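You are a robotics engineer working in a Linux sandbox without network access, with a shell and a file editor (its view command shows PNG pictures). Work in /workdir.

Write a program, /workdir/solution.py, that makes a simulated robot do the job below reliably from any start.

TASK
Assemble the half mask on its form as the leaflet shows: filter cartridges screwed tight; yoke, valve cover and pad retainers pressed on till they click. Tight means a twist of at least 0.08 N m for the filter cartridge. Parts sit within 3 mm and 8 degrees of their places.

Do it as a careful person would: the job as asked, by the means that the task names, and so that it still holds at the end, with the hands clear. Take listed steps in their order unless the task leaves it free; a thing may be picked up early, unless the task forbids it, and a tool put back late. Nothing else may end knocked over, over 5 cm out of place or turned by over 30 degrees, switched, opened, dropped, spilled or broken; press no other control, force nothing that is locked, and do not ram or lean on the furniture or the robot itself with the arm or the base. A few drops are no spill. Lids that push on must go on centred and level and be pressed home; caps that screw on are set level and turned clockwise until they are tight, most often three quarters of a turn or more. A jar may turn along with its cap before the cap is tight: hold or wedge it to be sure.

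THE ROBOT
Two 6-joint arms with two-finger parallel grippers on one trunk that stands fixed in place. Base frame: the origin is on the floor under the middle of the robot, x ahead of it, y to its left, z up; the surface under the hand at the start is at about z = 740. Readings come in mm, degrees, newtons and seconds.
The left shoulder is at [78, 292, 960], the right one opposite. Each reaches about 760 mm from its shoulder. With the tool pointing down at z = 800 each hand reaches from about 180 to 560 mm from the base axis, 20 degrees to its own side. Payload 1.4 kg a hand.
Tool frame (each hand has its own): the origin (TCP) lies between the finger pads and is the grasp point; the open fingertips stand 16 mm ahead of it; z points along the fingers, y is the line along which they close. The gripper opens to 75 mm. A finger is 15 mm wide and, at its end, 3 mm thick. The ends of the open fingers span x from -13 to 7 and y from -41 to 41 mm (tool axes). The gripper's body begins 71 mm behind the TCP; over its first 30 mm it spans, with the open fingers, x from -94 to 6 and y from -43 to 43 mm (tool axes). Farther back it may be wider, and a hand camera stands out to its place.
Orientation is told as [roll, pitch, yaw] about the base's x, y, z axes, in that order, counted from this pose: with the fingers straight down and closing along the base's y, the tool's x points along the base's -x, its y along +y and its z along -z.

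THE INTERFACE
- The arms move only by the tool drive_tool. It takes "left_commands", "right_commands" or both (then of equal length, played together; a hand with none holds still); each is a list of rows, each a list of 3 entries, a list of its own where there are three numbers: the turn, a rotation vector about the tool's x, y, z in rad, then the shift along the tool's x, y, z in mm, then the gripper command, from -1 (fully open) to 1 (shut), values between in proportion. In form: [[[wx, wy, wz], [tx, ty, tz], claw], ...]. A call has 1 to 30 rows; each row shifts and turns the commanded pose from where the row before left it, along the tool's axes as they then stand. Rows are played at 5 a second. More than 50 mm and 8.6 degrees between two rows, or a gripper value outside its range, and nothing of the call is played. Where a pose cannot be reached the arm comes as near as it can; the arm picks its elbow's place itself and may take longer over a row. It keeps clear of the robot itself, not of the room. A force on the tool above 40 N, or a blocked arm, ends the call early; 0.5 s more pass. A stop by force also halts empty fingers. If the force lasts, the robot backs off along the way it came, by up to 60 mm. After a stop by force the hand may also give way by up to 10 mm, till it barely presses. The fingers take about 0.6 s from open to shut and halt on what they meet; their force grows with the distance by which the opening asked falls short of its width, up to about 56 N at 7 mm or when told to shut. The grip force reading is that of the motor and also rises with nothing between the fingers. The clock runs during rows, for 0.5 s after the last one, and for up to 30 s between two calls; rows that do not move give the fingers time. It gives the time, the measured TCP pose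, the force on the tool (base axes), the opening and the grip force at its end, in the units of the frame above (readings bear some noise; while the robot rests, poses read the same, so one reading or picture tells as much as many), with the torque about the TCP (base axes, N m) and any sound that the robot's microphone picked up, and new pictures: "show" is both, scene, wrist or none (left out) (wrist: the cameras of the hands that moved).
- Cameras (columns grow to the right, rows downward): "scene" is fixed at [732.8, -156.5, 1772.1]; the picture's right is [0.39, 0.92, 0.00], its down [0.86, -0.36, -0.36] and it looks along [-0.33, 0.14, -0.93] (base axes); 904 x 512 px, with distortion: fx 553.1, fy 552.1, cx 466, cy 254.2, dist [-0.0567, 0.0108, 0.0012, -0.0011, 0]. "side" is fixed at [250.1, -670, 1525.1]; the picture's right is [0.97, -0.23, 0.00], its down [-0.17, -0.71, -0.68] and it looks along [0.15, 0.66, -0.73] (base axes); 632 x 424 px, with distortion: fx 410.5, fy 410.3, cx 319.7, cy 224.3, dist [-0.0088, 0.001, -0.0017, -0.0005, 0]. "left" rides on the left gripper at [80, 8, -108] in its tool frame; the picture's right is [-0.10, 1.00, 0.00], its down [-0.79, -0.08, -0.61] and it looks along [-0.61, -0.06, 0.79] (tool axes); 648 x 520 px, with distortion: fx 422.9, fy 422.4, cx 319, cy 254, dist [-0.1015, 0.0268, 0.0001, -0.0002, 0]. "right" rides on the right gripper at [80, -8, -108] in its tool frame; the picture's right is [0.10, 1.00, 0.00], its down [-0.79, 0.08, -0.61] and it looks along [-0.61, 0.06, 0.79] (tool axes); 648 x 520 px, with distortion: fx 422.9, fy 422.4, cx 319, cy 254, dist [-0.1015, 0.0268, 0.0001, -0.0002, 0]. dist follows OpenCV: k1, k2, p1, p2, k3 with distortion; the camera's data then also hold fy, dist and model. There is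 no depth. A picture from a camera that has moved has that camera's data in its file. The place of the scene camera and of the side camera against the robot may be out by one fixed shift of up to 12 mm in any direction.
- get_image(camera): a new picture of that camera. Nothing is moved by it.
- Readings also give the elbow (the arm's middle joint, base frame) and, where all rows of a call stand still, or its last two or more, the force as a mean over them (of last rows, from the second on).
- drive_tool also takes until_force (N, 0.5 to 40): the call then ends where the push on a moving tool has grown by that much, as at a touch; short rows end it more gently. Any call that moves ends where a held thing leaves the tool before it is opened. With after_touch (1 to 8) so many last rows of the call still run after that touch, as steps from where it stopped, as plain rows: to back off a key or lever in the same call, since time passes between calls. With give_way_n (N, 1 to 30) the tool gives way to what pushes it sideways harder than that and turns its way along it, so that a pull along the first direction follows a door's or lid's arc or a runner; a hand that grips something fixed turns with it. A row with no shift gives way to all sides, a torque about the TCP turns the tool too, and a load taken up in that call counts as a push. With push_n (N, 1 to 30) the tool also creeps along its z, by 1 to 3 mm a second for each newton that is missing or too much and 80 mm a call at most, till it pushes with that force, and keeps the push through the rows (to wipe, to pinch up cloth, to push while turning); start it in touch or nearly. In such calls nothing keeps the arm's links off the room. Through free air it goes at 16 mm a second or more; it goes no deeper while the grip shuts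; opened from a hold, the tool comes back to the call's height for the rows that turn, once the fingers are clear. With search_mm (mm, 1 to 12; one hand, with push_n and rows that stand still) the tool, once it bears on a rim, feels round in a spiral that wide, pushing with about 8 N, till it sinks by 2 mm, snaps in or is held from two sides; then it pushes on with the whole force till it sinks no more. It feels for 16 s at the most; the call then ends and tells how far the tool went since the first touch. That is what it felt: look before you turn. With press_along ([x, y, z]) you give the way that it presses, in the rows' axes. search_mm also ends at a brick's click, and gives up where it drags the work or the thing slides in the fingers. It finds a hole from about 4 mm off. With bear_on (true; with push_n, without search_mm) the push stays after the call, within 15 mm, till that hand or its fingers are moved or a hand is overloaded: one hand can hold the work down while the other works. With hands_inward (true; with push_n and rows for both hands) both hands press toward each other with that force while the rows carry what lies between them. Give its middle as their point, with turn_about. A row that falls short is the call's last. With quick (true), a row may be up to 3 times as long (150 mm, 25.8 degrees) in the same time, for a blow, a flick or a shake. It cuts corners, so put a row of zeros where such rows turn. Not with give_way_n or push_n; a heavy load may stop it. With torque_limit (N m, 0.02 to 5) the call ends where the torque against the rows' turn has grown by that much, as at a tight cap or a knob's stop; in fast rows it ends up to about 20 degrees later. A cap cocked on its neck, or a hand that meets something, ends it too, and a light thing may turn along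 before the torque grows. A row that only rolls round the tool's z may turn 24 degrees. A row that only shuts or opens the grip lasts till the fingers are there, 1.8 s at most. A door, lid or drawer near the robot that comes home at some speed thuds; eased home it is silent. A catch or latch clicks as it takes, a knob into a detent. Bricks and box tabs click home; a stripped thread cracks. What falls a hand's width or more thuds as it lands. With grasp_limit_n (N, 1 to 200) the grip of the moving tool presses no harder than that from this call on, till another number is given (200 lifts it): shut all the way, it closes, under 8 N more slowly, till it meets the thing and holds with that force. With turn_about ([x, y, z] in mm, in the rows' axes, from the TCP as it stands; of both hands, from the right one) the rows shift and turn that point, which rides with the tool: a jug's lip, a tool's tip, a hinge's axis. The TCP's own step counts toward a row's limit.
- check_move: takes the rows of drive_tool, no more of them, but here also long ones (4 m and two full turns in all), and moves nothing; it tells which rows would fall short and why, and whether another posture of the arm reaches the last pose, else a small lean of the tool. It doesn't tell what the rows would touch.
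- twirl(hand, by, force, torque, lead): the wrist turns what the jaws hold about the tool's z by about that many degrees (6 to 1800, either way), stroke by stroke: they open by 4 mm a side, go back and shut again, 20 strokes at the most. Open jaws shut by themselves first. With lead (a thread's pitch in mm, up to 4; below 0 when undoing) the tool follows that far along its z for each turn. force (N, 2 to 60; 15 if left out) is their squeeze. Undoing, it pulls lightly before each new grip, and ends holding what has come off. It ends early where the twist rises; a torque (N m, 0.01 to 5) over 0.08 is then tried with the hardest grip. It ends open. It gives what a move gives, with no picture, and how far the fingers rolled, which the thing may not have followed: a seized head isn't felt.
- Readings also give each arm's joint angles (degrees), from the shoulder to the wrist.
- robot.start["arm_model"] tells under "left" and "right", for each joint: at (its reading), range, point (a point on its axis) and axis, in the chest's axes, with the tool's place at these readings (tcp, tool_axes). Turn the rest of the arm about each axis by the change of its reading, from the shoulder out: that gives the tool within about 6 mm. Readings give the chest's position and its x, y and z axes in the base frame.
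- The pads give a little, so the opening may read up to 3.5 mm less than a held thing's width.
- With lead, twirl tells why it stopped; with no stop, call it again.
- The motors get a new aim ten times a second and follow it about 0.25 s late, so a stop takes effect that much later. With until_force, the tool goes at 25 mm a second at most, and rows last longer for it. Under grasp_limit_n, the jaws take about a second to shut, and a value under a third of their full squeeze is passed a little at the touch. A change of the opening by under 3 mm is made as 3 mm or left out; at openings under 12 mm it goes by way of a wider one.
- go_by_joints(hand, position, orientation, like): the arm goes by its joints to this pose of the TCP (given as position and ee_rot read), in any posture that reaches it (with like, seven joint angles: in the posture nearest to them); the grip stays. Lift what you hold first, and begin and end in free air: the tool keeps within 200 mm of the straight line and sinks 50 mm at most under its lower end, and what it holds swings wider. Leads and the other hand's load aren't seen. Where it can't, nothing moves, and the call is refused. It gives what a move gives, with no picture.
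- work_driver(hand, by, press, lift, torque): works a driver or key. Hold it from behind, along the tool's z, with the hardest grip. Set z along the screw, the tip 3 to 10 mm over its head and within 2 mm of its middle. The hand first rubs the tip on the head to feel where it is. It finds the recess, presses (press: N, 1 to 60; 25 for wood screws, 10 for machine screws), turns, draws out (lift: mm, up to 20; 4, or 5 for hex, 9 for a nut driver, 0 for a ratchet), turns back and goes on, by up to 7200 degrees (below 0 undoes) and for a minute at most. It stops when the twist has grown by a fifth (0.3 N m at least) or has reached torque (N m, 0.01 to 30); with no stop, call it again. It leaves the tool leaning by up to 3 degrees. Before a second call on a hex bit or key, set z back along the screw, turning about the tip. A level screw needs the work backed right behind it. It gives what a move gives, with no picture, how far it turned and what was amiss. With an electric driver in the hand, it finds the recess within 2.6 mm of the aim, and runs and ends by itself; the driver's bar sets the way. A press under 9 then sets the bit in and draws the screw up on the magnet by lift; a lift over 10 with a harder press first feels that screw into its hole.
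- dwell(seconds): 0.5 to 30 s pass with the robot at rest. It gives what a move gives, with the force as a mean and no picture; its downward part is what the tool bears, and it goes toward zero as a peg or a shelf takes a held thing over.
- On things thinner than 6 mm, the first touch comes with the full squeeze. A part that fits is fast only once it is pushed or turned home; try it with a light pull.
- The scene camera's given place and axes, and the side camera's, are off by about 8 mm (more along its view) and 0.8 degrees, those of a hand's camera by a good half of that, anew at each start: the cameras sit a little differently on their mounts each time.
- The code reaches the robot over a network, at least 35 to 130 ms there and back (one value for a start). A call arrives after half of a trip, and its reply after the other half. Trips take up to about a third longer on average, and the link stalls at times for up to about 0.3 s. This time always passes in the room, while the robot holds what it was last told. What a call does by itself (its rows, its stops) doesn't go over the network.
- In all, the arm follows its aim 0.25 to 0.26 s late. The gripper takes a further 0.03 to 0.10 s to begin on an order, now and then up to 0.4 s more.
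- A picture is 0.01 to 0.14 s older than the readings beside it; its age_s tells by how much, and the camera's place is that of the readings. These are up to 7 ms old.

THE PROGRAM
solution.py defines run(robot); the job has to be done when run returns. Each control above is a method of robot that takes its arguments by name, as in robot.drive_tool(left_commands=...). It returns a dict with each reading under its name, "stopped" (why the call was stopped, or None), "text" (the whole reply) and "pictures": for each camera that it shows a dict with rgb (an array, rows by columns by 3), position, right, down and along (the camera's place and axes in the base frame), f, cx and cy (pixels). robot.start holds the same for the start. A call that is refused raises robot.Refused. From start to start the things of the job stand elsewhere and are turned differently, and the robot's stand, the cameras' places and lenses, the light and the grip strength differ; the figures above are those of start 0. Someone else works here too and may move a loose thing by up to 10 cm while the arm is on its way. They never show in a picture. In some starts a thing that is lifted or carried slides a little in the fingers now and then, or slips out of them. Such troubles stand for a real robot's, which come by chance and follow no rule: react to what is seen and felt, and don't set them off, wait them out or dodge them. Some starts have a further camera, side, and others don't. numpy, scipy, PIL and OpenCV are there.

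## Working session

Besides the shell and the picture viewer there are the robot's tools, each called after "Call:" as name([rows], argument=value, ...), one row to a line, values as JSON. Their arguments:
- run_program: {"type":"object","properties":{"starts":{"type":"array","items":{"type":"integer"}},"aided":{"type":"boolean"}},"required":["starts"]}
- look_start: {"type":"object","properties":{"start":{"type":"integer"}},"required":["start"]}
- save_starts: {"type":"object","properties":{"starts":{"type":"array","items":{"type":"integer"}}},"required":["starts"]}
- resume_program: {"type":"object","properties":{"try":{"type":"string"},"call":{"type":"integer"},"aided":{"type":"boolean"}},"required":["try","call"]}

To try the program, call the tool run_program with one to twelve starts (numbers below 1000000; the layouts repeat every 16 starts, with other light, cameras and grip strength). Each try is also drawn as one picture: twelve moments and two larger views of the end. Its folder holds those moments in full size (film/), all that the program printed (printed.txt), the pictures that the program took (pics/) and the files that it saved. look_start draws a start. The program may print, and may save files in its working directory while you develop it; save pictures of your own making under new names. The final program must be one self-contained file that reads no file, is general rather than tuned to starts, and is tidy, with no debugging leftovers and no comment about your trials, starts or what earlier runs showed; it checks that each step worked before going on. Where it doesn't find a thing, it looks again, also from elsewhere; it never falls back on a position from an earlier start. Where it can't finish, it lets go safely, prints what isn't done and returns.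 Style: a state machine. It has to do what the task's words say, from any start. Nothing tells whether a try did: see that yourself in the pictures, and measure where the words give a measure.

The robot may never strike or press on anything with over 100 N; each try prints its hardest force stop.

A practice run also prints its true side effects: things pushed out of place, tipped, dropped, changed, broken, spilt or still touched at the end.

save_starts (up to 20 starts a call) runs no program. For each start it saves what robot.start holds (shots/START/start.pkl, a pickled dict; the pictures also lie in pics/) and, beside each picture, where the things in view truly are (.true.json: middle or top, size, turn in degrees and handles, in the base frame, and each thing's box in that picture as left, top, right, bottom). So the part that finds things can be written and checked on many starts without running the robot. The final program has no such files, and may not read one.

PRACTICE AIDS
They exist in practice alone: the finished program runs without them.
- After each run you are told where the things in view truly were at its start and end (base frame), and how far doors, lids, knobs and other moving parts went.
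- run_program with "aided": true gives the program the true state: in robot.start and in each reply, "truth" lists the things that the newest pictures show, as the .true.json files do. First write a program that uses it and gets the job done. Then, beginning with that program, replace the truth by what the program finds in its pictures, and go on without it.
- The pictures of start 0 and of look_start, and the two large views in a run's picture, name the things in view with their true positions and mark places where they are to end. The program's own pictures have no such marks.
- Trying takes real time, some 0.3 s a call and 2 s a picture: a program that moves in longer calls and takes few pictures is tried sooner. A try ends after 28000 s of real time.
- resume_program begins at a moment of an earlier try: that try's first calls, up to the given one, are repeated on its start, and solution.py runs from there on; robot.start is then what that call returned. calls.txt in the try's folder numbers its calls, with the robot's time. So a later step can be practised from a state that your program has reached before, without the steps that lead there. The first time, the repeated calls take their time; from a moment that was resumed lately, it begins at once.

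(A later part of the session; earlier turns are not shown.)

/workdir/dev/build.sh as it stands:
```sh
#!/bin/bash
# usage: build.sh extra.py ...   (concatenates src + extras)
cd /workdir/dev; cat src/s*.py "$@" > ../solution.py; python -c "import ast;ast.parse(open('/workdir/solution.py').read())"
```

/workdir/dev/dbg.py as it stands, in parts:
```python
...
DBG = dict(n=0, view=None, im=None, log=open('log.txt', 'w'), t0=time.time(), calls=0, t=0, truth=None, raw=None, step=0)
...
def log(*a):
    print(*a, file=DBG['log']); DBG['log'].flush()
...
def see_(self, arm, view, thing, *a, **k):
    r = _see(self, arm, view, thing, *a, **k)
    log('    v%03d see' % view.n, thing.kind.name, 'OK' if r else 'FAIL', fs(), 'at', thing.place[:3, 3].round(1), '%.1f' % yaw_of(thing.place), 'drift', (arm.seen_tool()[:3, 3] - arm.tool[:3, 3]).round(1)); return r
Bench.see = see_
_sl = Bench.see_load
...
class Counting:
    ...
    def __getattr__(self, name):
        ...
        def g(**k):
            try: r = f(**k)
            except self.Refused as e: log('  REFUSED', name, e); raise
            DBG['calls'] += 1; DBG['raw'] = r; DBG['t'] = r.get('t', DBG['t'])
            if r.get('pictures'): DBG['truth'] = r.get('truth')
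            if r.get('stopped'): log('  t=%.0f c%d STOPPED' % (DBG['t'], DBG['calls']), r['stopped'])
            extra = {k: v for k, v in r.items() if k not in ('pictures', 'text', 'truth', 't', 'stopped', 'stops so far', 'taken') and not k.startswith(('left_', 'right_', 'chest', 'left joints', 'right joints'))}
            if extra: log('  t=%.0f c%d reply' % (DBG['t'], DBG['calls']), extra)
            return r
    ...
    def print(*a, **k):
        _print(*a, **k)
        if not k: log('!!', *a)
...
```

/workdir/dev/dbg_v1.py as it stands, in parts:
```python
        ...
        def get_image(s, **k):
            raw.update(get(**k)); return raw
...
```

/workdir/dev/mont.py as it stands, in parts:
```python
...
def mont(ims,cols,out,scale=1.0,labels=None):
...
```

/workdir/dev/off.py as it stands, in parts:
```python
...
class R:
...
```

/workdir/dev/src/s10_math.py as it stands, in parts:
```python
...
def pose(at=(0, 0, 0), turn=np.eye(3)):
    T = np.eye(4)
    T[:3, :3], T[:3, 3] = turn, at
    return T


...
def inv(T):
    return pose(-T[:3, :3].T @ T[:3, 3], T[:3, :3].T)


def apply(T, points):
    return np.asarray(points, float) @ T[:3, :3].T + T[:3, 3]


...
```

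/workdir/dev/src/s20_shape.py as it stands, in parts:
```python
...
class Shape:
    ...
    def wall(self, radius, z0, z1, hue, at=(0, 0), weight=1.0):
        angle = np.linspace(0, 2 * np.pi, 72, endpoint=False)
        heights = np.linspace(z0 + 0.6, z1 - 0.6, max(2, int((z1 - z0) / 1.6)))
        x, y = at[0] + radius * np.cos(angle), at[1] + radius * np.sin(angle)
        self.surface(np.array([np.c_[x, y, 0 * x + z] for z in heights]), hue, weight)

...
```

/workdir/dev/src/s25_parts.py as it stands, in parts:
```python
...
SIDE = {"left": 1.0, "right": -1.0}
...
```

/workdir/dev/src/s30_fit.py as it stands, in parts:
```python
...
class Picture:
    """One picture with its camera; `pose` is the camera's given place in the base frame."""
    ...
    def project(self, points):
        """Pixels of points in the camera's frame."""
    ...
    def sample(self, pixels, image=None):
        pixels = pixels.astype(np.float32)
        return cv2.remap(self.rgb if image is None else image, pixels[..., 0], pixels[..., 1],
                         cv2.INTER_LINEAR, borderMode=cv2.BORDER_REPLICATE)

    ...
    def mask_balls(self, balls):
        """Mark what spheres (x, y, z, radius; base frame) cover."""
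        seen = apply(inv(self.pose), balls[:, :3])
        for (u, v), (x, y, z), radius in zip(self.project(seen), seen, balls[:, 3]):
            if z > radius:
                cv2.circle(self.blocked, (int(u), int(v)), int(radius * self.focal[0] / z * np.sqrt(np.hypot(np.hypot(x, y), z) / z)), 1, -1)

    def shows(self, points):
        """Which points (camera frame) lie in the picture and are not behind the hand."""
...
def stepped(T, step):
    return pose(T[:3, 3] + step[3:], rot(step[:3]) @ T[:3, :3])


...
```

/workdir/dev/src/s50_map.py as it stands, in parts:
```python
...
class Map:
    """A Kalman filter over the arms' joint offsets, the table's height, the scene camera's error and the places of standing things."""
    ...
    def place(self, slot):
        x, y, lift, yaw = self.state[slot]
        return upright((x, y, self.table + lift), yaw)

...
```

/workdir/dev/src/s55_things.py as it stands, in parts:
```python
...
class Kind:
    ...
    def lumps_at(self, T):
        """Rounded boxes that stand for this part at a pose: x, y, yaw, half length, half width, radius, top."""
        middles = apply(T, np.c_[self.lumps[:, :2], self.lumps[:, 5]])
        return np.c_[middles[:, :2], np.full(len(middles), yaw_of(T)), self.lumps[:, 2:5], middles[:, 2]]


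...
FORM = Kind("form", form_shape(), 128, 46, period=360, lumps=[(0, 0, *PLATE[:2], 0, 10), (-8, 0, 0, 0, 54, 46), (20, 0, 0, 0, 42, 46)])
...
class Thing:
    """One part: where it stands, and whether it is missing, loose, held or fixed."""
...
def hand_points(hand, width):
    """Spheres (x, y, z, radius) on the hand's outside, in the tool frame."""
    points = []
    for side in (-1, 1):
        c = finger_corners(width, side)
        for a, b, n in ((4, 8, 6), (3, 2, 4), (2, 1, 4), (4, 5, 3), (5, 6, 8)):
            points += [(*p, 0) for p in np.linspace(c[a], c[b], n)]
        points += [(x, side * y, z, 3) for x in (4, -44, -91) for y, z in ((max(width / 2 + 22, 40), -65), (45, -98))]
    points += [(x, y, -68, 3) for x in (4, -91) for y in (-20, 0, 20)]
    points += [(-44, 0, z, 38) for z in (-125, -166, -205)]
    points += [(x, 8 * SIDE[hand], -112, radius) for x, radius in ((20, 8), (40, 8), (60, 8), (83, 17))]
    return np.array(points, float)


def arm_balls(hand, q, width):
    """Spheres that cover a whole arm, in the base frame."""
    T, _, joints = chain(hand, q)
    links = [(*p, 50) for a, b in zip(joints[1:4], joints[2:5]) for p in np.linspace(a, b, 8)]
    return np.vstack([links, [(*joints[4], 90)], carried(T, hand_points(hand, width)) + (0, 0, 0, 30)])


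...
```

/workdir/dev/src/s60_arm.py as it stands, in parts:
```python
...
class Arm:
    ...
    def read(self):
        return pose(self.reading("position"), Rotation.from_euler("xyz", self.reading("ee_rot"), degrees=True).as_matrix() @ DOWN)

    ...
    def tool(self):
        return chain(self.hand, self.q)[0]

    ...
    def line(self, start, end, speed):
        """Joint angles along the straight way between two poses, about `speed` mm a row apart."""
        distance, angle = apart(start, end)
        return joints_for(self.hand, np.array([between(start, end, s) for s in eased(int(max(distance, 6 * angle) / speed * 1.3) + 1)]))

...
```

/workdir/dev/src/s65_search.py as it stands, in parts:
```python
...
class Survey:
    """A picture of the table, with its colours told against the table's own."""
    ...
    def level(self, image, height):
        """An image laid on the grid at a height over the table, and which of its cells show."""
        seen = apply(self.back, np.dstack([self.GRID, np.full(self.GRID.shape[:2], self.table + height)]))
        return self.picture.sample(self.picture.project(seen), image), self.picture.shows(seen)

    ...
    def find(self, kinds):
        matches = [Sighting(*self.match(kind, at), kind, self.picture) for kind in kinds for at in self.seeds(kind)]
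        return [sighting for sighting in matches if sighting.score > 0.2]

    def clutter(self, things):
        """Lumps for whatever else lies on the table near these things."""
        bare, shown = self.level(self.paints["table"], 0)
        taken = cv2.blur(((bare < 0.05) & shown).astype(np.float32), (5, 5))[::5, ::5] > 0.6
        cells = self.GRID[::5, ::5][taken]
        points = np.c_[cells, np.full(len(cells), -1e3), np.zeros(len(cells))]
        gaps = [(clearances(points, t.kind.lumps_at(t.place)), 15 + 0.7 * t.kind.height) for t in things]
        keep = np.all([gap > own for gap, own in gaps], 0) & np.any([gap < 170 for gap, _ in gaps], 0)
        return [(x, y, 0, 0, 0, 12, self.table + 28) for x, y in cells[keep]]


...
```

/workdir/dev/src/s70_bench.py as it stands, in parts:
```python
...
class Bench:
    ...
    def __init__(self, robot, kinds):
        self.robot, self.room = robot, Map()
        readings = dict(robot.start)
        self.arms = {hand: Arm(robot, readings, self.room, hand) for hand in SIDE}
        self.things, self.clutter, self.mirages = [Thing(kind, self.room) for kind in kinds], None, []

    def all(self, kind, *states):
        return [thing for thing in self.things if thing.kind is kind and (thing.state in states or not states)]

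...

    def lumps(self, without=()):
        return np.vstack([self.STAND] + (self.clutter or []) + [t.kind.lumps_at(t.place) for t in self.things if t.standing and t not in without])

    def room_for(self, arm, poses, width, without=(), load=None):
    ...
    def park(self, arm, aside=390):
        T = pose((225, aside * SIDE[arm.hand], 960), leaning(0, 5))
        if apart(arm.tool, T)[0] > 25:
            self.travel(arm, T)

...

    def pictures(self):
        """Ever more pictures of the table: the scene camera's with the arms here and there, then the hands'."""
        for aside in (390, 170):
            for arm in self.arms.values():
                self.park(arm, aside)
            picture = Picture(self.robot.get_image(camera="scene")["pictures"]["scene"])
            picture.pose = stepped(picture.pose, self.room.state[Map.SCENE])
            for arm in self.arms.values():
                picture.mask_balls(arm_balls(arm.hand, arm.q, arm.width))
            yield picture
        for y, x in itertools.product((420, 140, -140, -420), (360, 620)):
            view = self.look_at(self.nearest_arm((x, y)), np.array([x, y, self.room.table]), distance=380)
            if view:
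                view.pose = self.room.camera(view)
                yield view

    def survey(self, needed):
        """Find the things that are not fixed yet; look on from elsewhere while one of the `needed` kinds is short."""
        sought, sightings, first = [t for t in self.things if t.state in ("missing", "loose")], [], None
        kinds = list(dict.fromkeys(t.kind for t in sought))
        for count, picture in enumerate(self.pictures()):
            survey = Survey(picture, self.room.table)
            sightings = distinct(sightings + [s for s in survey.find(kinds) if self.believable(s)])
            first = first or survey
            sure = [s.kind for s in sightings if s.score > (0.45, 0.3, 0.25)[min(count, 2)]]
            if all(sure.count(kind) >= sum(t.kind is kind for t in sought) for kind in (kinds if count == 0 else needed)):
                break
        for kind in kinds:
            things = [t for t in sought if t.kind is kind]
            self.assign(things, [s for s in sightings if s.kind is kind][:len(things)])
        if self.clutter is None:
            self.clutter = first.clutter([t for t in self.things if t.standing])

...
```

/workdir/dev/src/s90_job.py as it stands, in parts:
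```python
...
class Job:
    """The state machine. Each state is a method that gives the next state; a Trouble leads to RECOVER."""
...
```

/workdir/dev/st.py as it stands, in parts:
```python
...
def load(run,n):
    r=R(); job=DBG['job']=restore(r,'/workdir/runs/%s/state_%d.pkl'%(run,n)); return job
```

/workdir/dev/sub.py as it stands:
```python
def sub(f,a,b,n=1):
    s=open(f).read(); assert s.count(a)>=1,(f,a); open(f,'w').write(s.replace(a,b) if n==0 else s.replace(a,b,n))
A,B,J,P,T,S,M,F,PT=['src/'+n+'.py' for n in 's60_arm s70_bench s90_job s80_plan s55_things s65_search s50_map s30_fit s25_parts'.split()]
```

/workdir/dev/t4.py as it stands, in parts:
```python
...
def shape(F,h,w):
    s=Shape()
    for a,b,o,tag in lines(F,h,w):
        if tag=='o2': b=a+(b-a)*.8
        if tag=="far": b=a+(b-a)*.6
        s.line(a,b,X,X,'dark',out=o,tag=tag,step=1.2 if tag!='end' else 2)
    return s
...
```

View /workdir/runs/044_start7/film.png

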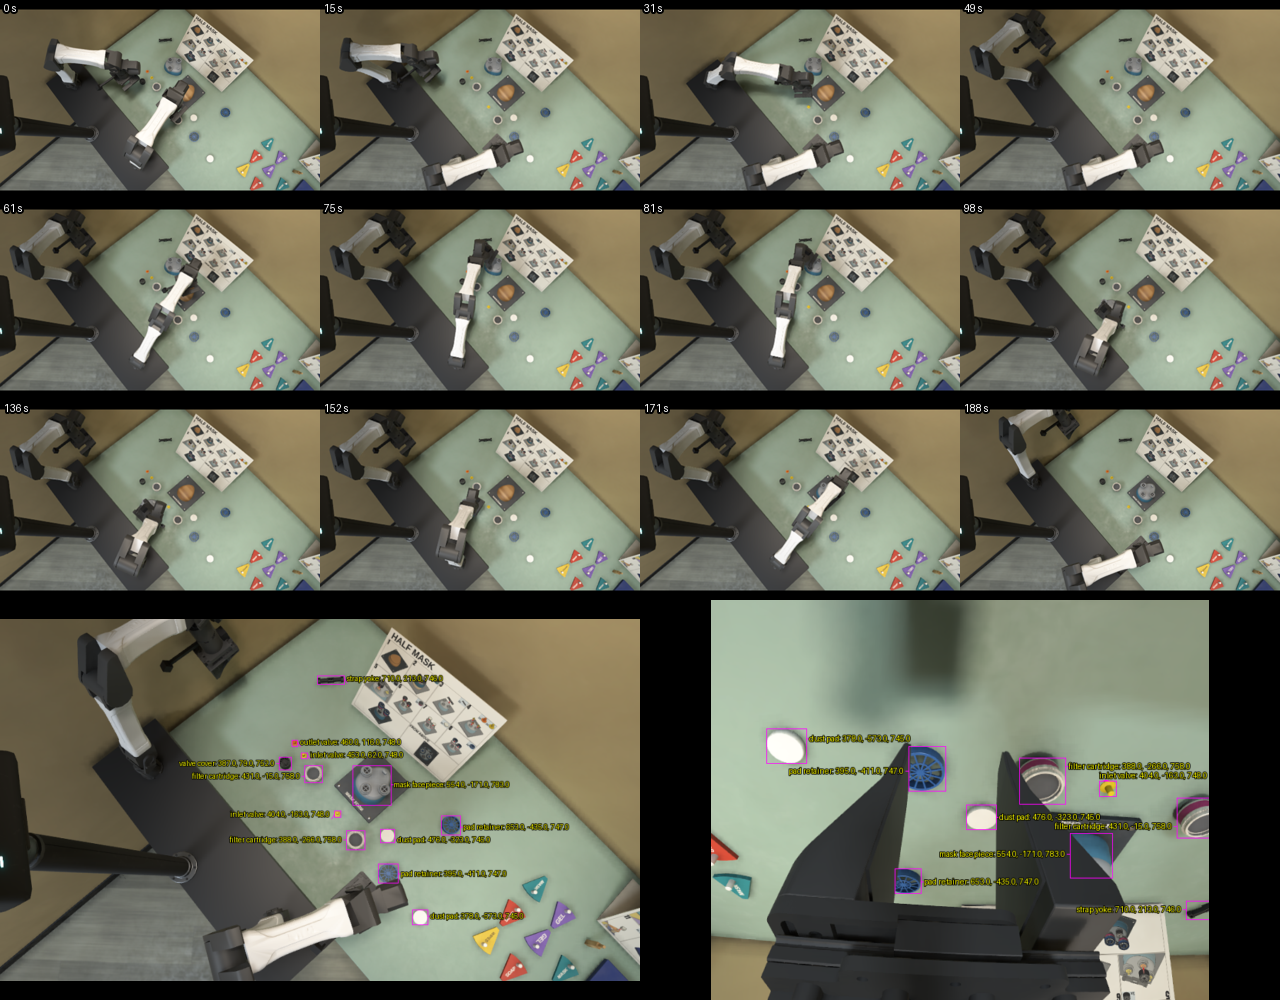

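```bash
cd /workdir/dev
cat mont.py; python - <<'E'
from off import *
from mont import mont
ims=[]
for s in range(16):
    st=pickle.load(open('/workdir/shots/%d/start.pkl'%s,'rb')); p=Picture(st['pictures']['scene'])
    g=np.stack(np.meshgrid(np.arange(1100,-100,-5.),np.arange(900,-900,-5.),indexing='ij'),-1)
    seen=apply(inv(p.pose),np.dstack([g,np.full(g.shape[:2],740)])); im=p.sample(p.project(seen))*p.shows(seen)[...,None]
    im=np.ascontiguousarray(im.clip(0,255).astype(np.uint8))
    for y in (-600,-400,400,600): cv2.line(im,(int((900-y)/5),0),(int((900-y)/5),240),(255,0,0),1)
    ims.append(im)
mont(ims,4,'/tmp/v.png',1.0,[str(s) for s in range(16)])
E
```

```text
import sys,pickle,glob,cv2,numpy as np
def mont(ims,cols,out,scale=1.0,labels=None):
    ims=[cv2.resize(i,None,fx=scale,fy=scale,interpolation=cv2.INTER_CUBIC if scale>1 else cv2.INTER_AREA) if scale!=1 else i.copy() for i in ims]
    H=max(i.shape[0] for i in ims);W=max(i.shape[1] for i in ims)
    rows=(len(ims)+cols-1)//cols
    M=np.zeros((rows*H,cols*W,3),np.uint8)
    for k,i in enumerate(ims):
        i=np.ascontiguousarray(i)
        if labels is not None: cv2.putText(i,str(labels[k]),(4,16),0,.55,(255,255,0),2)
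        M[k//cols*H:k//cols*H+i.shape[0],k%cols*W:k%cols*W+i.shape[1]]=i
    cv2.imwrite(out,M[:,:,::-1])
def snaps(d):
    return [pickle.load(open(f,'rb')) for f in sorted(glob.glob(d+'/**/snap_*.pkl',recursive=True))]
```

View /tmp/v.png

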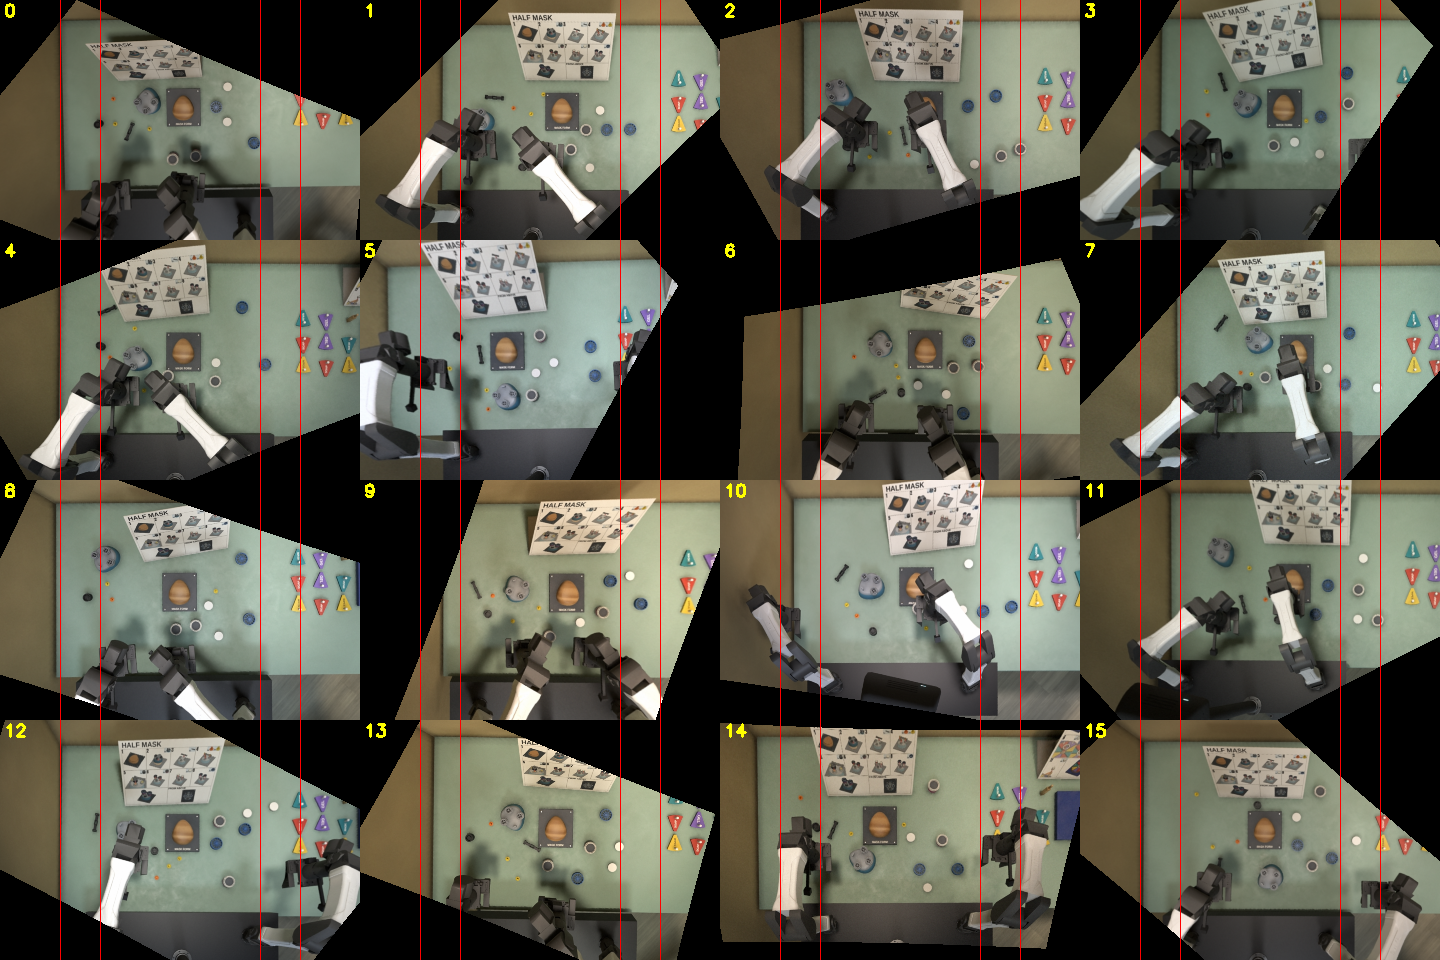

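```bash
cd /workdir/dev; python - <<'E'
from sub import *
sub(S,'''    def clutter(self, things):''','''    def sides(self):
        """The table's right and left ends (y), beyond which there may be walls; far off where it is not seen to end."""
        bare, shown = self.level(self.paints["table"], 0)
        y, counts = self.GRID[0, :, 1], shown.sum(0)
        share = ndimage.uniform_filter1d(((bare > 0.2) & shown).sum(0) / np.maximum(counts, 1), 5)
        off = ndimage.binary_opening((share < 0.2) | (counts < 15), np.ones(14), border_value=1) & (counts >= 15)
        return y[off & (y < -340)].max(initial=-2000), y[off & (y > 340)].min(initial=2000)

    def clutter(self, things):''')
E
python - <<'E'
from off import *
for s in range(36):
    try: st=pickle.load(open('/workdir/shots/%d/start.pkl'%s,'rb'))
    except: continue
    R.start=st; job=Job(R); b=job.bench
    p=Picture(st['pictures']['scene'])
    for a in b.arms.values(): p.mask_balls(arm_balls(a.hand,a.q,a.width))
    sv=Survey(p,740); f=[x for x in sv.find([FORM])]; f=max(f,key=lambda x:x.score) if f else None
    sd=sv.sides(); print(s,sd, f and round(sd[1]-f.place[1,3]), [round(a.tool[1,3]) for a in b.arms.values()])
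E
```

```text
0 (np.float64(-745.0), np.float64(596.0)) 612 [180, -62]
1 (np.float64(-745.0), np.float64(497.0)) 606 [149, -95]
2 (np.float64(-745.0), np.float64(488.0)) None [97, -153]
3 (np.float64(-745.0), np.float64(503.0)) 624 [91, -458]
4 (np.float64(-745.0), np.float64(611.0)) 628 [157, -36]
5 (np.float64(-640.0), np.float64(641.0)) 477 [359, -384]
6 (np.float64(-745.0), np.float64(494.0)) 618 [146, -136]
7 (np.float64(-745.0), np.float64(422.0)) None [70, -210]
8 (np.float64(-745.0), np.float64(629.0)) 625 [177, -31]
9 (np.float64(-745.0), np.float64(2000.0)) 2132 [138, -109]
10 (np.float64(-745.0), np.float64(539.0)) 616 [468, -126]
11 (np.float64(-745.0), np.float64(452.0)) None [66, -200]
12 (np.float64(-745.0), np.float64(602.0)) 611 [225, -439]
13 (np.float64(-745.0), np.float64(542.0)) 621 [234, -62]
14 (np.float64(-745.0), np.float64(641.0)) 537 [313, -379]
15 (np.float64(-745.0), np.float64(593.0)) 615 [144, -474]
16 (np.float64(-745.0), np.float64(602.0)) 619 [261, -83]
17 (np.float64(-745.0), np.float64(641.0)) 763 [108, -140]
18 (np.float64(-745.0), np.float64(491.0)) 613 [99, -466]
19 (np.float64(-745.0), np.float64(506.0)) 615 [152, -461]
20 (np.float64(-745.0), np.float64(575.0)) 614 [497, -97]
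21 (np.float64(-745.0), np.float64(641.0)) 475 [297, -384]
22 (np.float64(-745.0), np.float64(500.0)) 620 [120, -472]
23 (np.float64(-745.0), np.float64(440.0)) 615 [56, -233]
24 (np.float64(-745.0), np.float64(608.0)) 623 [219, -408]
25 (np.float64(-745.0), np.float64(491.0)) 618 [102, -96]
26 (np.float64(-745.0), np.float64(2000.0)) 2051 [194, -462]
27 (np.float64(-745.0), np.float64(440.0)) 616 [50, -239]
28 (np.float64(-745.0), np.float64(593.0)) 614 [169, -439]
29 (np.float64(-745.0), np.float64(554.0)) 626 [219, -42]
30 (np.float64(-745.0), np.float64(641.0)) 567 [262, -378]
31 (np.float64(-745.0), np.float64(587.0)) 611 [453, -473]
32 (np.float64(-745.0), np.float64(593.0)) 609 [188, -423]
33 (np.float64(-745.0), np.float64(479.0)) 612 [125, -110]
34 (np.float64(-745.0), np.float64(614.0)) 759 [96, -115]
35 (np.float64(-2000.0), np.float64(482.0)) 618 [124, -101]
```

```bash
cd /workdir/dev; python - <<'E'
from sub import *
s=open(S).read(); i=s.index('    def sides(self):'); j=s.index('    def clutter(self')
s=s[:i]+'''    def extent(self):
        """How far the bare table is seen to go to each side."""
        bare, shown = self.level(self.paints["table"], 0)
        y = self.GRID[0, ndimage.binary_opening((bare > 0.4) & shown, np.ones((20, 4))).any(0), 1]
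        return {hand: (side * y).max(initial=0) for hand, side in SIDE.items()}

'''+s[j:]
open(S,'w').write(s)
sub(B,'''        self.things, self.clutter, self.mirages = [Thing(kind, self.room) for kind in kinds], None, []
''','''        self.things, self.clutter, self.mirages = [Thing(kind, self.room) for kind in kinds], None, []
        self.extent = {hand: 420.0 for hand in SIDE}
        self.read_table(self.scene(robot.start))
''')
sub(B,'''    def lumps(self, without=()):
        return np.vstack([self.STAND] + (self.clutter or []) + [t.kind.lumps_at(t.place) for t in self.things if t.standing and t not in without])
''','''    def wall(self, hand):
        """How far aside there may be a wall: wherever the table is not known to go on."""
        return max([self.extent[hand]] + [SIDE[hand] * t.place[1, 3] + 130 for t in self.things if t.standing])

    def lumps(self, without=()):
        walls = [(500, side * (self.wall(hand) + 175), 0, 900, 200, 0, 3000) for hand, side in SIDE.items()]
        return np.vstack([self.STAND, *walls] + (self.clutter or []) + [t.kind.lumps_at(t.place) for t in self.things if t.standing and t not in without])
''')
sub(B,'T = pose((225, aside * SIDE[arm.hand], 960)','T = pose((225, min(aside, self.wall(arm.hand) - 125) * SIDE[arm.hand], 960)')
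sub(B,'''    def pictures(self):''','''    def scene(self, reply):
        """The scene camera's picture in a reply, with the arms marked."""
        picture = Picture(reply["pictures"]["scene"])
        picture.pose = stepped(picture.pose, self.room.state[Map.SCENE])
        for arm in self.arms.values():
            picture.mask_balls(arm_balls(arm.hand, arm.q, arm.width))
        return picture

    def read_table(self, picture):
        survey = Survey(picture, self.room.table)
        self.extent = {hand: max(far, self.extent[hand]) for hand, far in survey.extent().items()}
        return survey

    def pictures(self):''')
sub(B,'''            picture = Picture(self.robot.get_image(camera="scene")["pictures"]["scene"])
            picture.pose = stepped(picture.pose, self.room.state[Map.SCENE])
            for arm in self.arms.values():
                picture.mask_balls(arm_balls(arm.hand, arm.q, arm.width))
            yield picture
''','''            yield self.scene(self.robot.get_image(camera="scene"))
''')
sub(B,'survey = Survey(picture, self.room.table)\n            sightings','survey = self.read_table(picture)\n            sightings')
sub(T,'''    points += [(-44, 0, z, 38) for z in (-125, -166, -205)]''','''    points += [(-44, 0, z, radius) for z, radius in ((-125, 38), (-166, 38), (-225, 55))]''')
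sub('dbg.py',"            if extra: log(","            if extra and (r.get('stopped') or list(extra) != DBG.get('extra') or 'heard' in extra): log(")
sub('dbg.py',"            return r\n        return g","            DBG['extra'] = list(extra)\n            return r\n        return g")
E
python - <<'E'
from off import *
import json
for s in range(36):
    try: st=pickle.load(open('/workdir/shots/%d/start.pkl'%s,'rb'))
    except: continue
    R.start=st; job=Job(R); b=job.bench
    print(s,{k:int(v) for k,v in b.extent.items()},end='; ')
E
```

```text
0 {'left': 593, 'right': 760}; 1 {'left': 488, 'right': 760}; 2 {'left': 482, 'right': 760}; 3 {'left': 494, 'right': 760}; 4 {'left': 605, 'right': 760}; 5 {'left': 659, 'right': 622}; 6 {'left': 488, 'right': 760}; 7 {'left': 420, 'right': 760}; 8 {'left': 620, 'right': 760}; 9 {'left': 485, 'right': 760}; 10 {'left': 533, 'right': 760}; 11 {'left': 446, 'right': 760}; 12 {'left': 596, 'right': 760}; 13 {'left': 536, 'right': 760}; 14 {'left': 659, 'right': 760}; 15 {'left': 584, 'right': 760}; 16 {'left': 596, 'right': 760}; 17 {'left': 659, 'right': 760}; 18 {'left': 659, 'right': 760}; 19 {'left': 497, 'right': 760}; 20 {'left': 569, 'right': 760}; 21 {'left': 659, 'right': 760}; 22 {'left': 497, 'right': 760}; 23 {'left': 431, 'right': 760}; 24 {'left': 599, 'right': 760}; 25 {'left': 485, 'right': 760}; 26 {'left': 551, 'right': 733}; 27 {'left': 431, 'right': 760}; 28 {'left': 581, 'right': 760}; 29 {'left': 545, 'right': 760}; 30 {'left': 659, 'right': 736}; 31 {'left': 581, 'right': 760}; 32 {'left': 584, 'right': 760}; 33 {'left': 470, 'right': 760}; 34 {'left': 467, 'right': 760}; 35 {'left': 479, 'right': 676}; 
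```

```bash
cd /workdir/dev; python - <<'E'
from off import *
from mont import mont
ims=[]
for s in (17,18,7):
    st=pickle.load(open('/workdir/shots/%d/start.pkl'%s,'rb'))
    R.start=st; job=Job(R); b=job.bench; p=b.scene(st); sv=Survey(p,740)
    im,sh=sv.level(p.rgb,0); t,_=sv.level(sv.paints['table'],0)
    ims+=[(im*sh[...,None]).clip(0,255).astype(np.uint8)[::-1,::-1], np.dstack([(t*sh*255).astype(np.uint8)]*3)[::-1,::-1]]
mont(ims,2,'/tmp/v.png',1.0)
E
```

```text
(no output)
```

View /tmp/v.png

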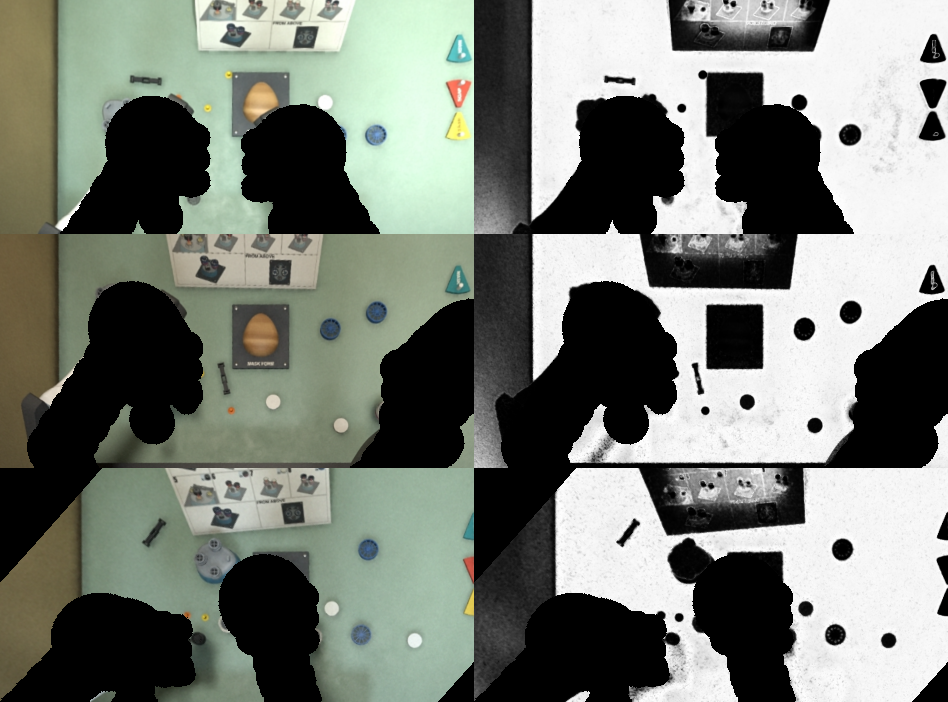

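```bash
cd /workdir/dev; python - <<'E'
from sub import *
sub(S,'(bare > 0.4) & shown','(bare > 0.8) & shown')
sub(T,'links = [(*p, 50) for','links = [(*p, 62) for')
sub(T,'[(*joints[4], 90)]','[(*joints[2], 100), (*joints[4], 90)]')
E
python - <<'E'
from off import *
for s in range(36):
    st=pickle.load(open('/workdir/shots/%d/start.pkl'%s,'rb'))
    R.start=st; job=Job(R); b=job.bench
    print(s,*[int(v) for k,v in b.extent.items()],end='; ')
E
cat > cfg.py <<'E'
STOP_AFTER = lambda job: sum(s.troubles for s in job.seats) > 6
E
./build.sh dbg.py cfg.py; git commit -qam walls
```

```text
0 590 760; 1 485 760; 2 479 760; 3 491 760; 4 602 760; 5 659 622; 6 485 760; 7 420 760; 8 617 760; 9 482 760; 10 530 760; 11 443 760; 12 596 760; 13 536 760; 14 659 760; 15 581 760; 16 593 760; 17 485 760; 18 479 760; 19 494 760; 20 566 760; 21 659 760; 22 482 760; 23 431 760; 24 596 760; 25 479 760; 26 509 733; 27 428 760; 28 578 760; 29 539 760; 30 659 733; 31 578 760; 32 584 760; 33 467 760; 34 464 760; 35 476 676; bash: git: command not found
```

Call:
run_program(starts=[0,2,3,5,6,7], aided=true)

```text
start 0: the program ran to its end; ended at 906 s after 656 calls; force stops 0; side effects: hm filter l is still touched; hm filter r is still touched; picture: runs/045_start0/film.png
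truly, at the start (base frame, mm): mask facepiece middle [589.0, 153.0, 773.0], turned -89.0 degrees; inlet valve middle [447.0, 154.0, 748.0], turned 134.0 degrees; inlet valve middle [475.0, 327.0, 748.0], turned -105.0 degrees; outlet valve middle [601.0, 334.0, 748.0], turned -16.0 degrees; dust pad middle [479.0, -238.0, 745.0], turned -161.0 degrees; dust pad middle [655.0, -242.0, 745.0], turned -25.0 degrees; valve cover middle [478.0, 404.0, 752.0], turned -105.0 degrees; strap yoke middle [436.0, 254.0, 746.0], turned 157.0 degrees; filter cartridge middle [302.0, 35.0, 758.0], turned 129.0 degrees; pad retainer middle [370.0, -371.0, 747.0], turned -13.0 degrees; filter cartridge middle [318.0, -79.0, 758.0], turned 15.0 degrees; pad retainer middle [554.0, -184.0, 747.0], turned 179.0 degrees
truly, at the end (base frame, mm): mask facepiece middle [554.0, -21.0, 783.0], turned -91.0 degrees; inlet valve middle [557.0, 19.0, 820.0], turned 131.0 degrees; inlet valve middle [556.0, -60.0, 820.0], turned -137.0 degrees; outlet valve middle [514.0, -21.0, 820.0], turned -52.0 degrees; dust pad middle [479.0, -238.0, 745.0], turned -161.0 degrees; dust pad middle [655.0, -242.0, 745.0], turned -25.0 degrees; valve cover middle [514.0, -20.0, 821.0], turned -156.0 degrees; strap yoke middle [595.0, -21.0, 808.0], turned 89.0 degrees; filter cartridge middle [557.0, 19.0, 832.0], turned 88.0 degrees; pad retainer middle [370.0, -371.0, 747.0], turned -13.0 degrees; filter cartridge middle [557.0, 15.0, 863.0], turned 1.0 degrees; pad retainer middle [554.0, -184.0, 747.0], turned 179.0 degrees; leaflet middle [795.0, 97.0, 873.0], turned -88.0 degrees
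INSPECT: the cartridge is not on its seat
OFFER: the cartridge or its seat is not to be seen
OFFER: the cartridge or its seat is not to be seen
OFFER: the cartridge or its seat is not to be seen
OFFER: the cartridge or its seat is not to be seen
OFFER: the cartridge or its seat is not to be seen
OFFER: the cartridge or its seat is not to be seen

start 2: the program ran to its end; ended at 986 s after 682 calls; force stops 0; side effects: none; picture: runs/045_start2/film.png
truly, at the start (base frame, mm): mask facepiece middle [633.0, 300.0, 773.0], turned 149.0 degrees; inlet valve middle [327.0, 161.0, 748.0], turned -161.0 degrees; inlet valve middle [446.0, 60.0, 748.0], turned 131.0 degrees; outlet valve middle [335.0, -32.0, 748.0], turned -93.0 degrees; dust pad middle [288.0, -360.0, 745.0], turned -158.0 degrees; dust pad middle [359.0, -157.0, 745.0], turned -48.0 degrees; valve cover middle [373.0, 268.0, 752.0], turned 112.0 degrees; strap yoke middle [429.0, -10.0, 746.0], turned -168.0 degrees; filter cartridge middle [326.0, -487.0, 758.0], turned -140.0 degrees; pad retainer middle [625.0, -466.0, 747.0], turned -179.0 degrees; filter cartridge middle [360.0, -580.0, 758.0], turned -178.0 degrees; pad retainer middle [575.0, -328.0, 747.0], turned 55.0 degrees
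truly, at the end (base frame, mm): mask facepiece middle [554.0, -120.0, 783.0], turned -91.0 degrees; inlet valve middle [556.0, -160.0, 820.0], turned 146.0 degrees; inlet valve middle [556.0, -80.0, 822.0], turned 123.0 degrees; outlet valve middle [513.0, -120.0, 820.0], turned -130.0 degrees; dust pad middle [260.0, -369.0, 745.0], turned -163.0 degrees; dust pad middle [359.0, -157.0, 745.0], turned -48.0 degrees; valve cover middle [514.0, -119.0, 821.0], turned 85.0 degrees; strap yoke middle [595.0, -121.0, 808.0], turned -92.0 degrees; filter cartridge middle [413.0, -497.0, 767.0], turned 6.0 degrees; pad retainer middle [625.0, -466.0, 747.0], turned -179.0 degrees; filter cartridge middle [557.0, -80.0, 826.0], turned 65.0 degrees; pad retainer middle [575.0, -328.0, 747.0], turned 55.0 degrees
SCREW: the cartridge does not draw down its thread
SCREW: the cartridge does not draw down its thread
INSPECT: the cartridge is not on its seat
SURVEY: the arm was stopped: left hand out of reach, approached as far as the arm can
SURVEY: the arm was stopped: left hand out of reach, approached as far as the arm can
SURVEY: the arm was stopped: left hand out of reach, approached as far as the arm can
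SURVEY: the arm was stopped: left hand out of reach, approached as far as the arm can

start 3: the program ran to its end; ended at 912 s after 586 calls; force stops 0; side effects: none; picture: runs/045_start3/film.png
truly, at the start (base frame, mm): mask facepiece middle [572.0, 56.0, 773.0], turned -156.0 degrees; inlet valve middle [638.0, 265.0, 748.0], turned 142.0 degrees; inlet valve middle [495.0, -227.0, 748.0], turned 132.0 degrees; outlet valve middle [521.0, 258.0, 748.0], turned 155.0 degrees; dust pad middle [389.0, -171.0, 745.0], turned -22.0 degrees; dust pad middle [330.0, -295.0, 745.0], turned -136.0 degrees; valve cover middle [322.0, 153.0, 752.0], turned 65.0 degrees; strap yoke middle [683.0, 183.0, 746.0], turned -162.0 degrees; filter cartridge middle [571.0, -432.0, 758.0], turned -112.0 degrees; pad retainer middle [513.0, -299.0, 747.0], turned 121.0 degrees; filter cartridge middle [368.0, -75.0, 758.0], turned -174.0 degrees; pad retainer middle [729.0, -427.0, 747.0], turned -69.0 degrees; yellow wedge middle [493.0, -709.0, 753.0], turned 180.0 degrees
truly, at the end (base frame, mm): mask facepiece middle [554.0, -121.0, 783.0], turned -90.0 degrees; inlet valve middle [555.0, -161.0, 820.0], turned 76.0 degrees; inlet valve middle [555.0, -81.0, 820.0], turned -124.0 degrees; outlet valve middle [513.0, -121.0, 820.0], turned 118.0 degrees; dust pad middle [380.0, -181.0, 745.0], turned -29.0 degrees; dust pad middle [330.0, -295.0, 745.0], turned -136.0 degrees; valve cover middle [514.0, -121.0, 821.0], turned 36.0 degrees; strap yoke middle [595.0, -120.0, 808.0], turned 90.0 degrees; filter cartridge middle [413.0, -144.0, 758.0], turned 74.0 degrees; pad retainer middle [513.0, -299.0, 747.0], turned 121.0 degrees; filter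 cartridge middle [555.0, -81.0, 832.0], turned 166.0 degrees; pad retainer middle [729.0, -427.0, 747.0], turned -69.0 degrees
INSPECT: the cartridge is not on its seat
SURVEY: the arm was stopped: left hand out of reach, approached as far as the arm can
SURVEY: the arm was stopped: left hand out of reach, approached as far as the arm can
OFFER: the cartridge or its seat is not to be seen
OFFER: the cartridge slipped out of the fingers
SURVEY: the arm was stopped: left hand out of reach, approached as far as the arm can
SURVEY: the arm was stopped: left hand out of reach, approached as far as the arm can

start 5: the program ran to its end; ended at 1230 s after 773 calls; force stops 0; side effects: none; picture: runs/045_start5/film.png
truly, at the start (base frame, mm): mask facepiece middle [326.0, 177.0, 773.0], turned -85.0 degrees; inlet valve middle [362.0, 288.0, 748.0], turned 16.0 degrees; inlet valve middle [475.0, 474.0, 748.0], turned -10.0 degrees; outlet valve middle [266.0, 282.0, 748.0], turned 108.0 degrees; dust pad middle [441.0, 37.0, 745.0], turned -65.0 degrees; dust pad middle [491.0, -53.0, 745.0], turned 95.0 degrees; valve cover middle [630.0, 423.0, 752.0], turned -81.0 degrees; strap yoke middle [540.0, 315.0, 746.0], turned 8.0 degrees; filter cartridge middle [618.0, 11.0, 758.0], turned -122.0 degrees; pad retainer middle [422.0, -255.0, 747.0], turned -45.0 degrees; filter cartridge middle [328.0, 55.0, 758.0], turned 41.0 degrees; pad retainer middle [566.0, -236.0, 747.0], turned 31.0 degrees; yellow wedge middle [493.0, -409.0, 753.0], turned 180.0 degrees; red wedge middle [475.0, -522.0, 753.0], turned -3.0 degrees; red wedge middle [590.0, -409.0, 753.0], turned 0.0 degrees; yellow wedge middle [493.0, -635.0, 753.0], turned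 -177.0 degrees
truly, at the end (base frame, mm): mask facepiece middle [554.0, 180.0, 783.0], turned -90.0 degrees; inlet valve middle [556.0, 140.0, 820.0], turned -4.0 degrees; inlet valve middle [543.0, 180.0, 809.0], turned 19.0 degrees; outlet valve middle [514.0, 181.0, 820.0], turned 159.0 degrees; dust pad middle [441.0, 37.0, 745.0], turned -65.0 degrees; dust pad middle [491.0, -53.0, 745.0], turned 95.0 degrees; valve cover middle [514.0, 180.0, 821.0], turned -117.0 degrees; strap yoke middle [595.0, 180.0, 808.0], turned -91.0 degrees; filter cartridge middle [556.0, 220.0, 826.0], turned 99.0 degrees; pad retainer middle [422.0, -255.0, 747.0], turned -45.0 degrees; filter cartridge middle [267.0, 668.0, 767.0], turned -173.0 degrees; pad retainer middle [566.0, -236.0, 747.0], turned 31.0 degrees; yellow wedge middle [493.0, -409.0, 753.0], turned 180.0 degrees; red wedge middle [590.0, -409.0, 753.0], turned 0.0 degrees; red wedge middle [475.0, -522.0, 753.0], turned -3.0 degrees; purple wedge middle [608.0, -523.0, 753.0], turned 177.0 degrees
INSPECT: the cartridge is not on its seat
INSPECT: the cartridge is not on its seat
CHOOSE: the cartridge is out of reach
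CHOOSE: the cartridge is out of reach
CHOOSE: the cartridge is out of reach
CHOOSE: the cartridge is out of reach
CHOOSE: the cartridge is out of reach

start 6: the program ran to its end; ended at 1243 s after 882 calls; force stops 33, the hardest at 164 N; side effects: hm pad r is still touched; picture: runs/045_start6/film.png
truly, at the start (base frame, mm): mask facepiece middle [584.0, 98.0, 773.0], turned -93.0 degrees; inlet valve middle [474.0, 23.0, 748.0], turned 118.0 degrees; inlet valve middle [416.0, 12.0, 748.0], turned -50.0 degrees; outlet valve middle [517.0, 232.0, 748.0], turned 135.0 degrees; dust pad middle [379.0, -85.0, 745.0], turned 36.0 degrees; dust pad middle [336.0, -224.0, 745.0], turned -86.0 degrees; valve cover middle [344.0, -3.0, 752.0], turned 90.0 degrees; strap yoke middle [325.0, 112.0, 746.0], turned -60.0 degrees; filter cartridge middle [470.0, -255.0, 758.0], turned -6.0 degrees; pad retainer middle [241.0, -309.0, 747.0], turned 74.0 degrees; filter cartridge middle [478.0, -375.0, 758.0], turned 152.0 degrees; pad retainer middle [597.0, -337.0, 747.0], turned 102.0 degrees
truly, at the end (base frame, mm): mask facepiece middle [568.0, -124.0, 798.0], turned -101.0 degrees; inlet valve middle [585.0, -88.0, 834.0], turned 114.0 degrees; inlet valve middle [570.0, -166.0, 832.0], turned -125.0 degrees; outlet valve middle [538.0, -119.0, 842.0], turned 78.0 degrees; dust pad middle [592.0, -89.0, 857.0], turned 6.0 degrees; dust pad middle [554.0, -159.0, 866.0], turned 27.0 degrees; valve cover middle [538.0, -119.0, 843.0], turned 45.0 degrees; strap yoke middle [613.0, -134.0, 812.0], turned -102.0 degrees; filter cartridge middle [572.0, -167.0, 838.0], turned 143.0 degrees; pad retainer middle [241.0, -309.0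, 747.0], turned 74.0 degrees; filter cartridge middle [587.0, -88.0, 839.0], turned -17.0 degrees; pad retainer middle [597.0, -337.0, 747.0], turned 102.0 degrees; leaflet middle [833.0, -218.0, 873.0], turned -98.0 degrees
INSPECT: the dust pad is not on its seat
FETCH: the dust pad is not where it was
FETCH: the fingers met the dust pad badly, at 0 mm
FETCH: the dust pad is not where it was
FETCH: the arm was stopped: right hand out of reach, approached as far as the arm can
OFFER: the dust pad or its seat is not to be seen
OFFER: the dust pad or its seat is not to be seen

start 7: the program ran to its end; ended at 1162 s after 736 calls; force stops 0; side effects: none; picture: runs/045_start7/film.png
truly, at the start (base frame, mm): mask facepiece middle [614.0, 17.0, 773.0], turned 180.0 degrees; inlet valve middle [453.0, 62.0, 748.0], turned -72.0 degrees; inlet valve middle [404.0, -163.0, 748.0], turned -98.0 degrees; outlet valve middle [460.0, 116.0, 748.0], turned -98.0 degrees; dust pad middle [378.0, -573.0, 745.0], turned 83.0 degrees; dust pad middle [476.0, -323.0, 745.0], turned 143.0 degrees; valve cover middle [387.0, 79.0, 752.0], turned -154.0 degrees; strap yoke middle [710.0, 213.0, 746.0], turned 143.0 degrees; filter cartridge middle [431.0, -15.0, 758.0], turned -99.0 degrees; pad retainer middle [395.0, -411.0, 747.0], turned 106.0 degrees; filter cartridge middle [388.0, -266.0, 758.0], turned 74.0 degrees; pad retainer middle [653.0, -435.0, 747.0], turned 107.0 degrees
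truly, at the end (base frame, mm): 
SCREW: the cartridge does not draw down its thread
INSPECT: the cartridge is not on its seat
FETCH: the cartridge is not where it was
CHOOSE: the cartridge is out of reach
FETCH: the cartridge is not where it was
FETCH: the cartridge is not where it was
FETCH: the cartridge is not where it was
```

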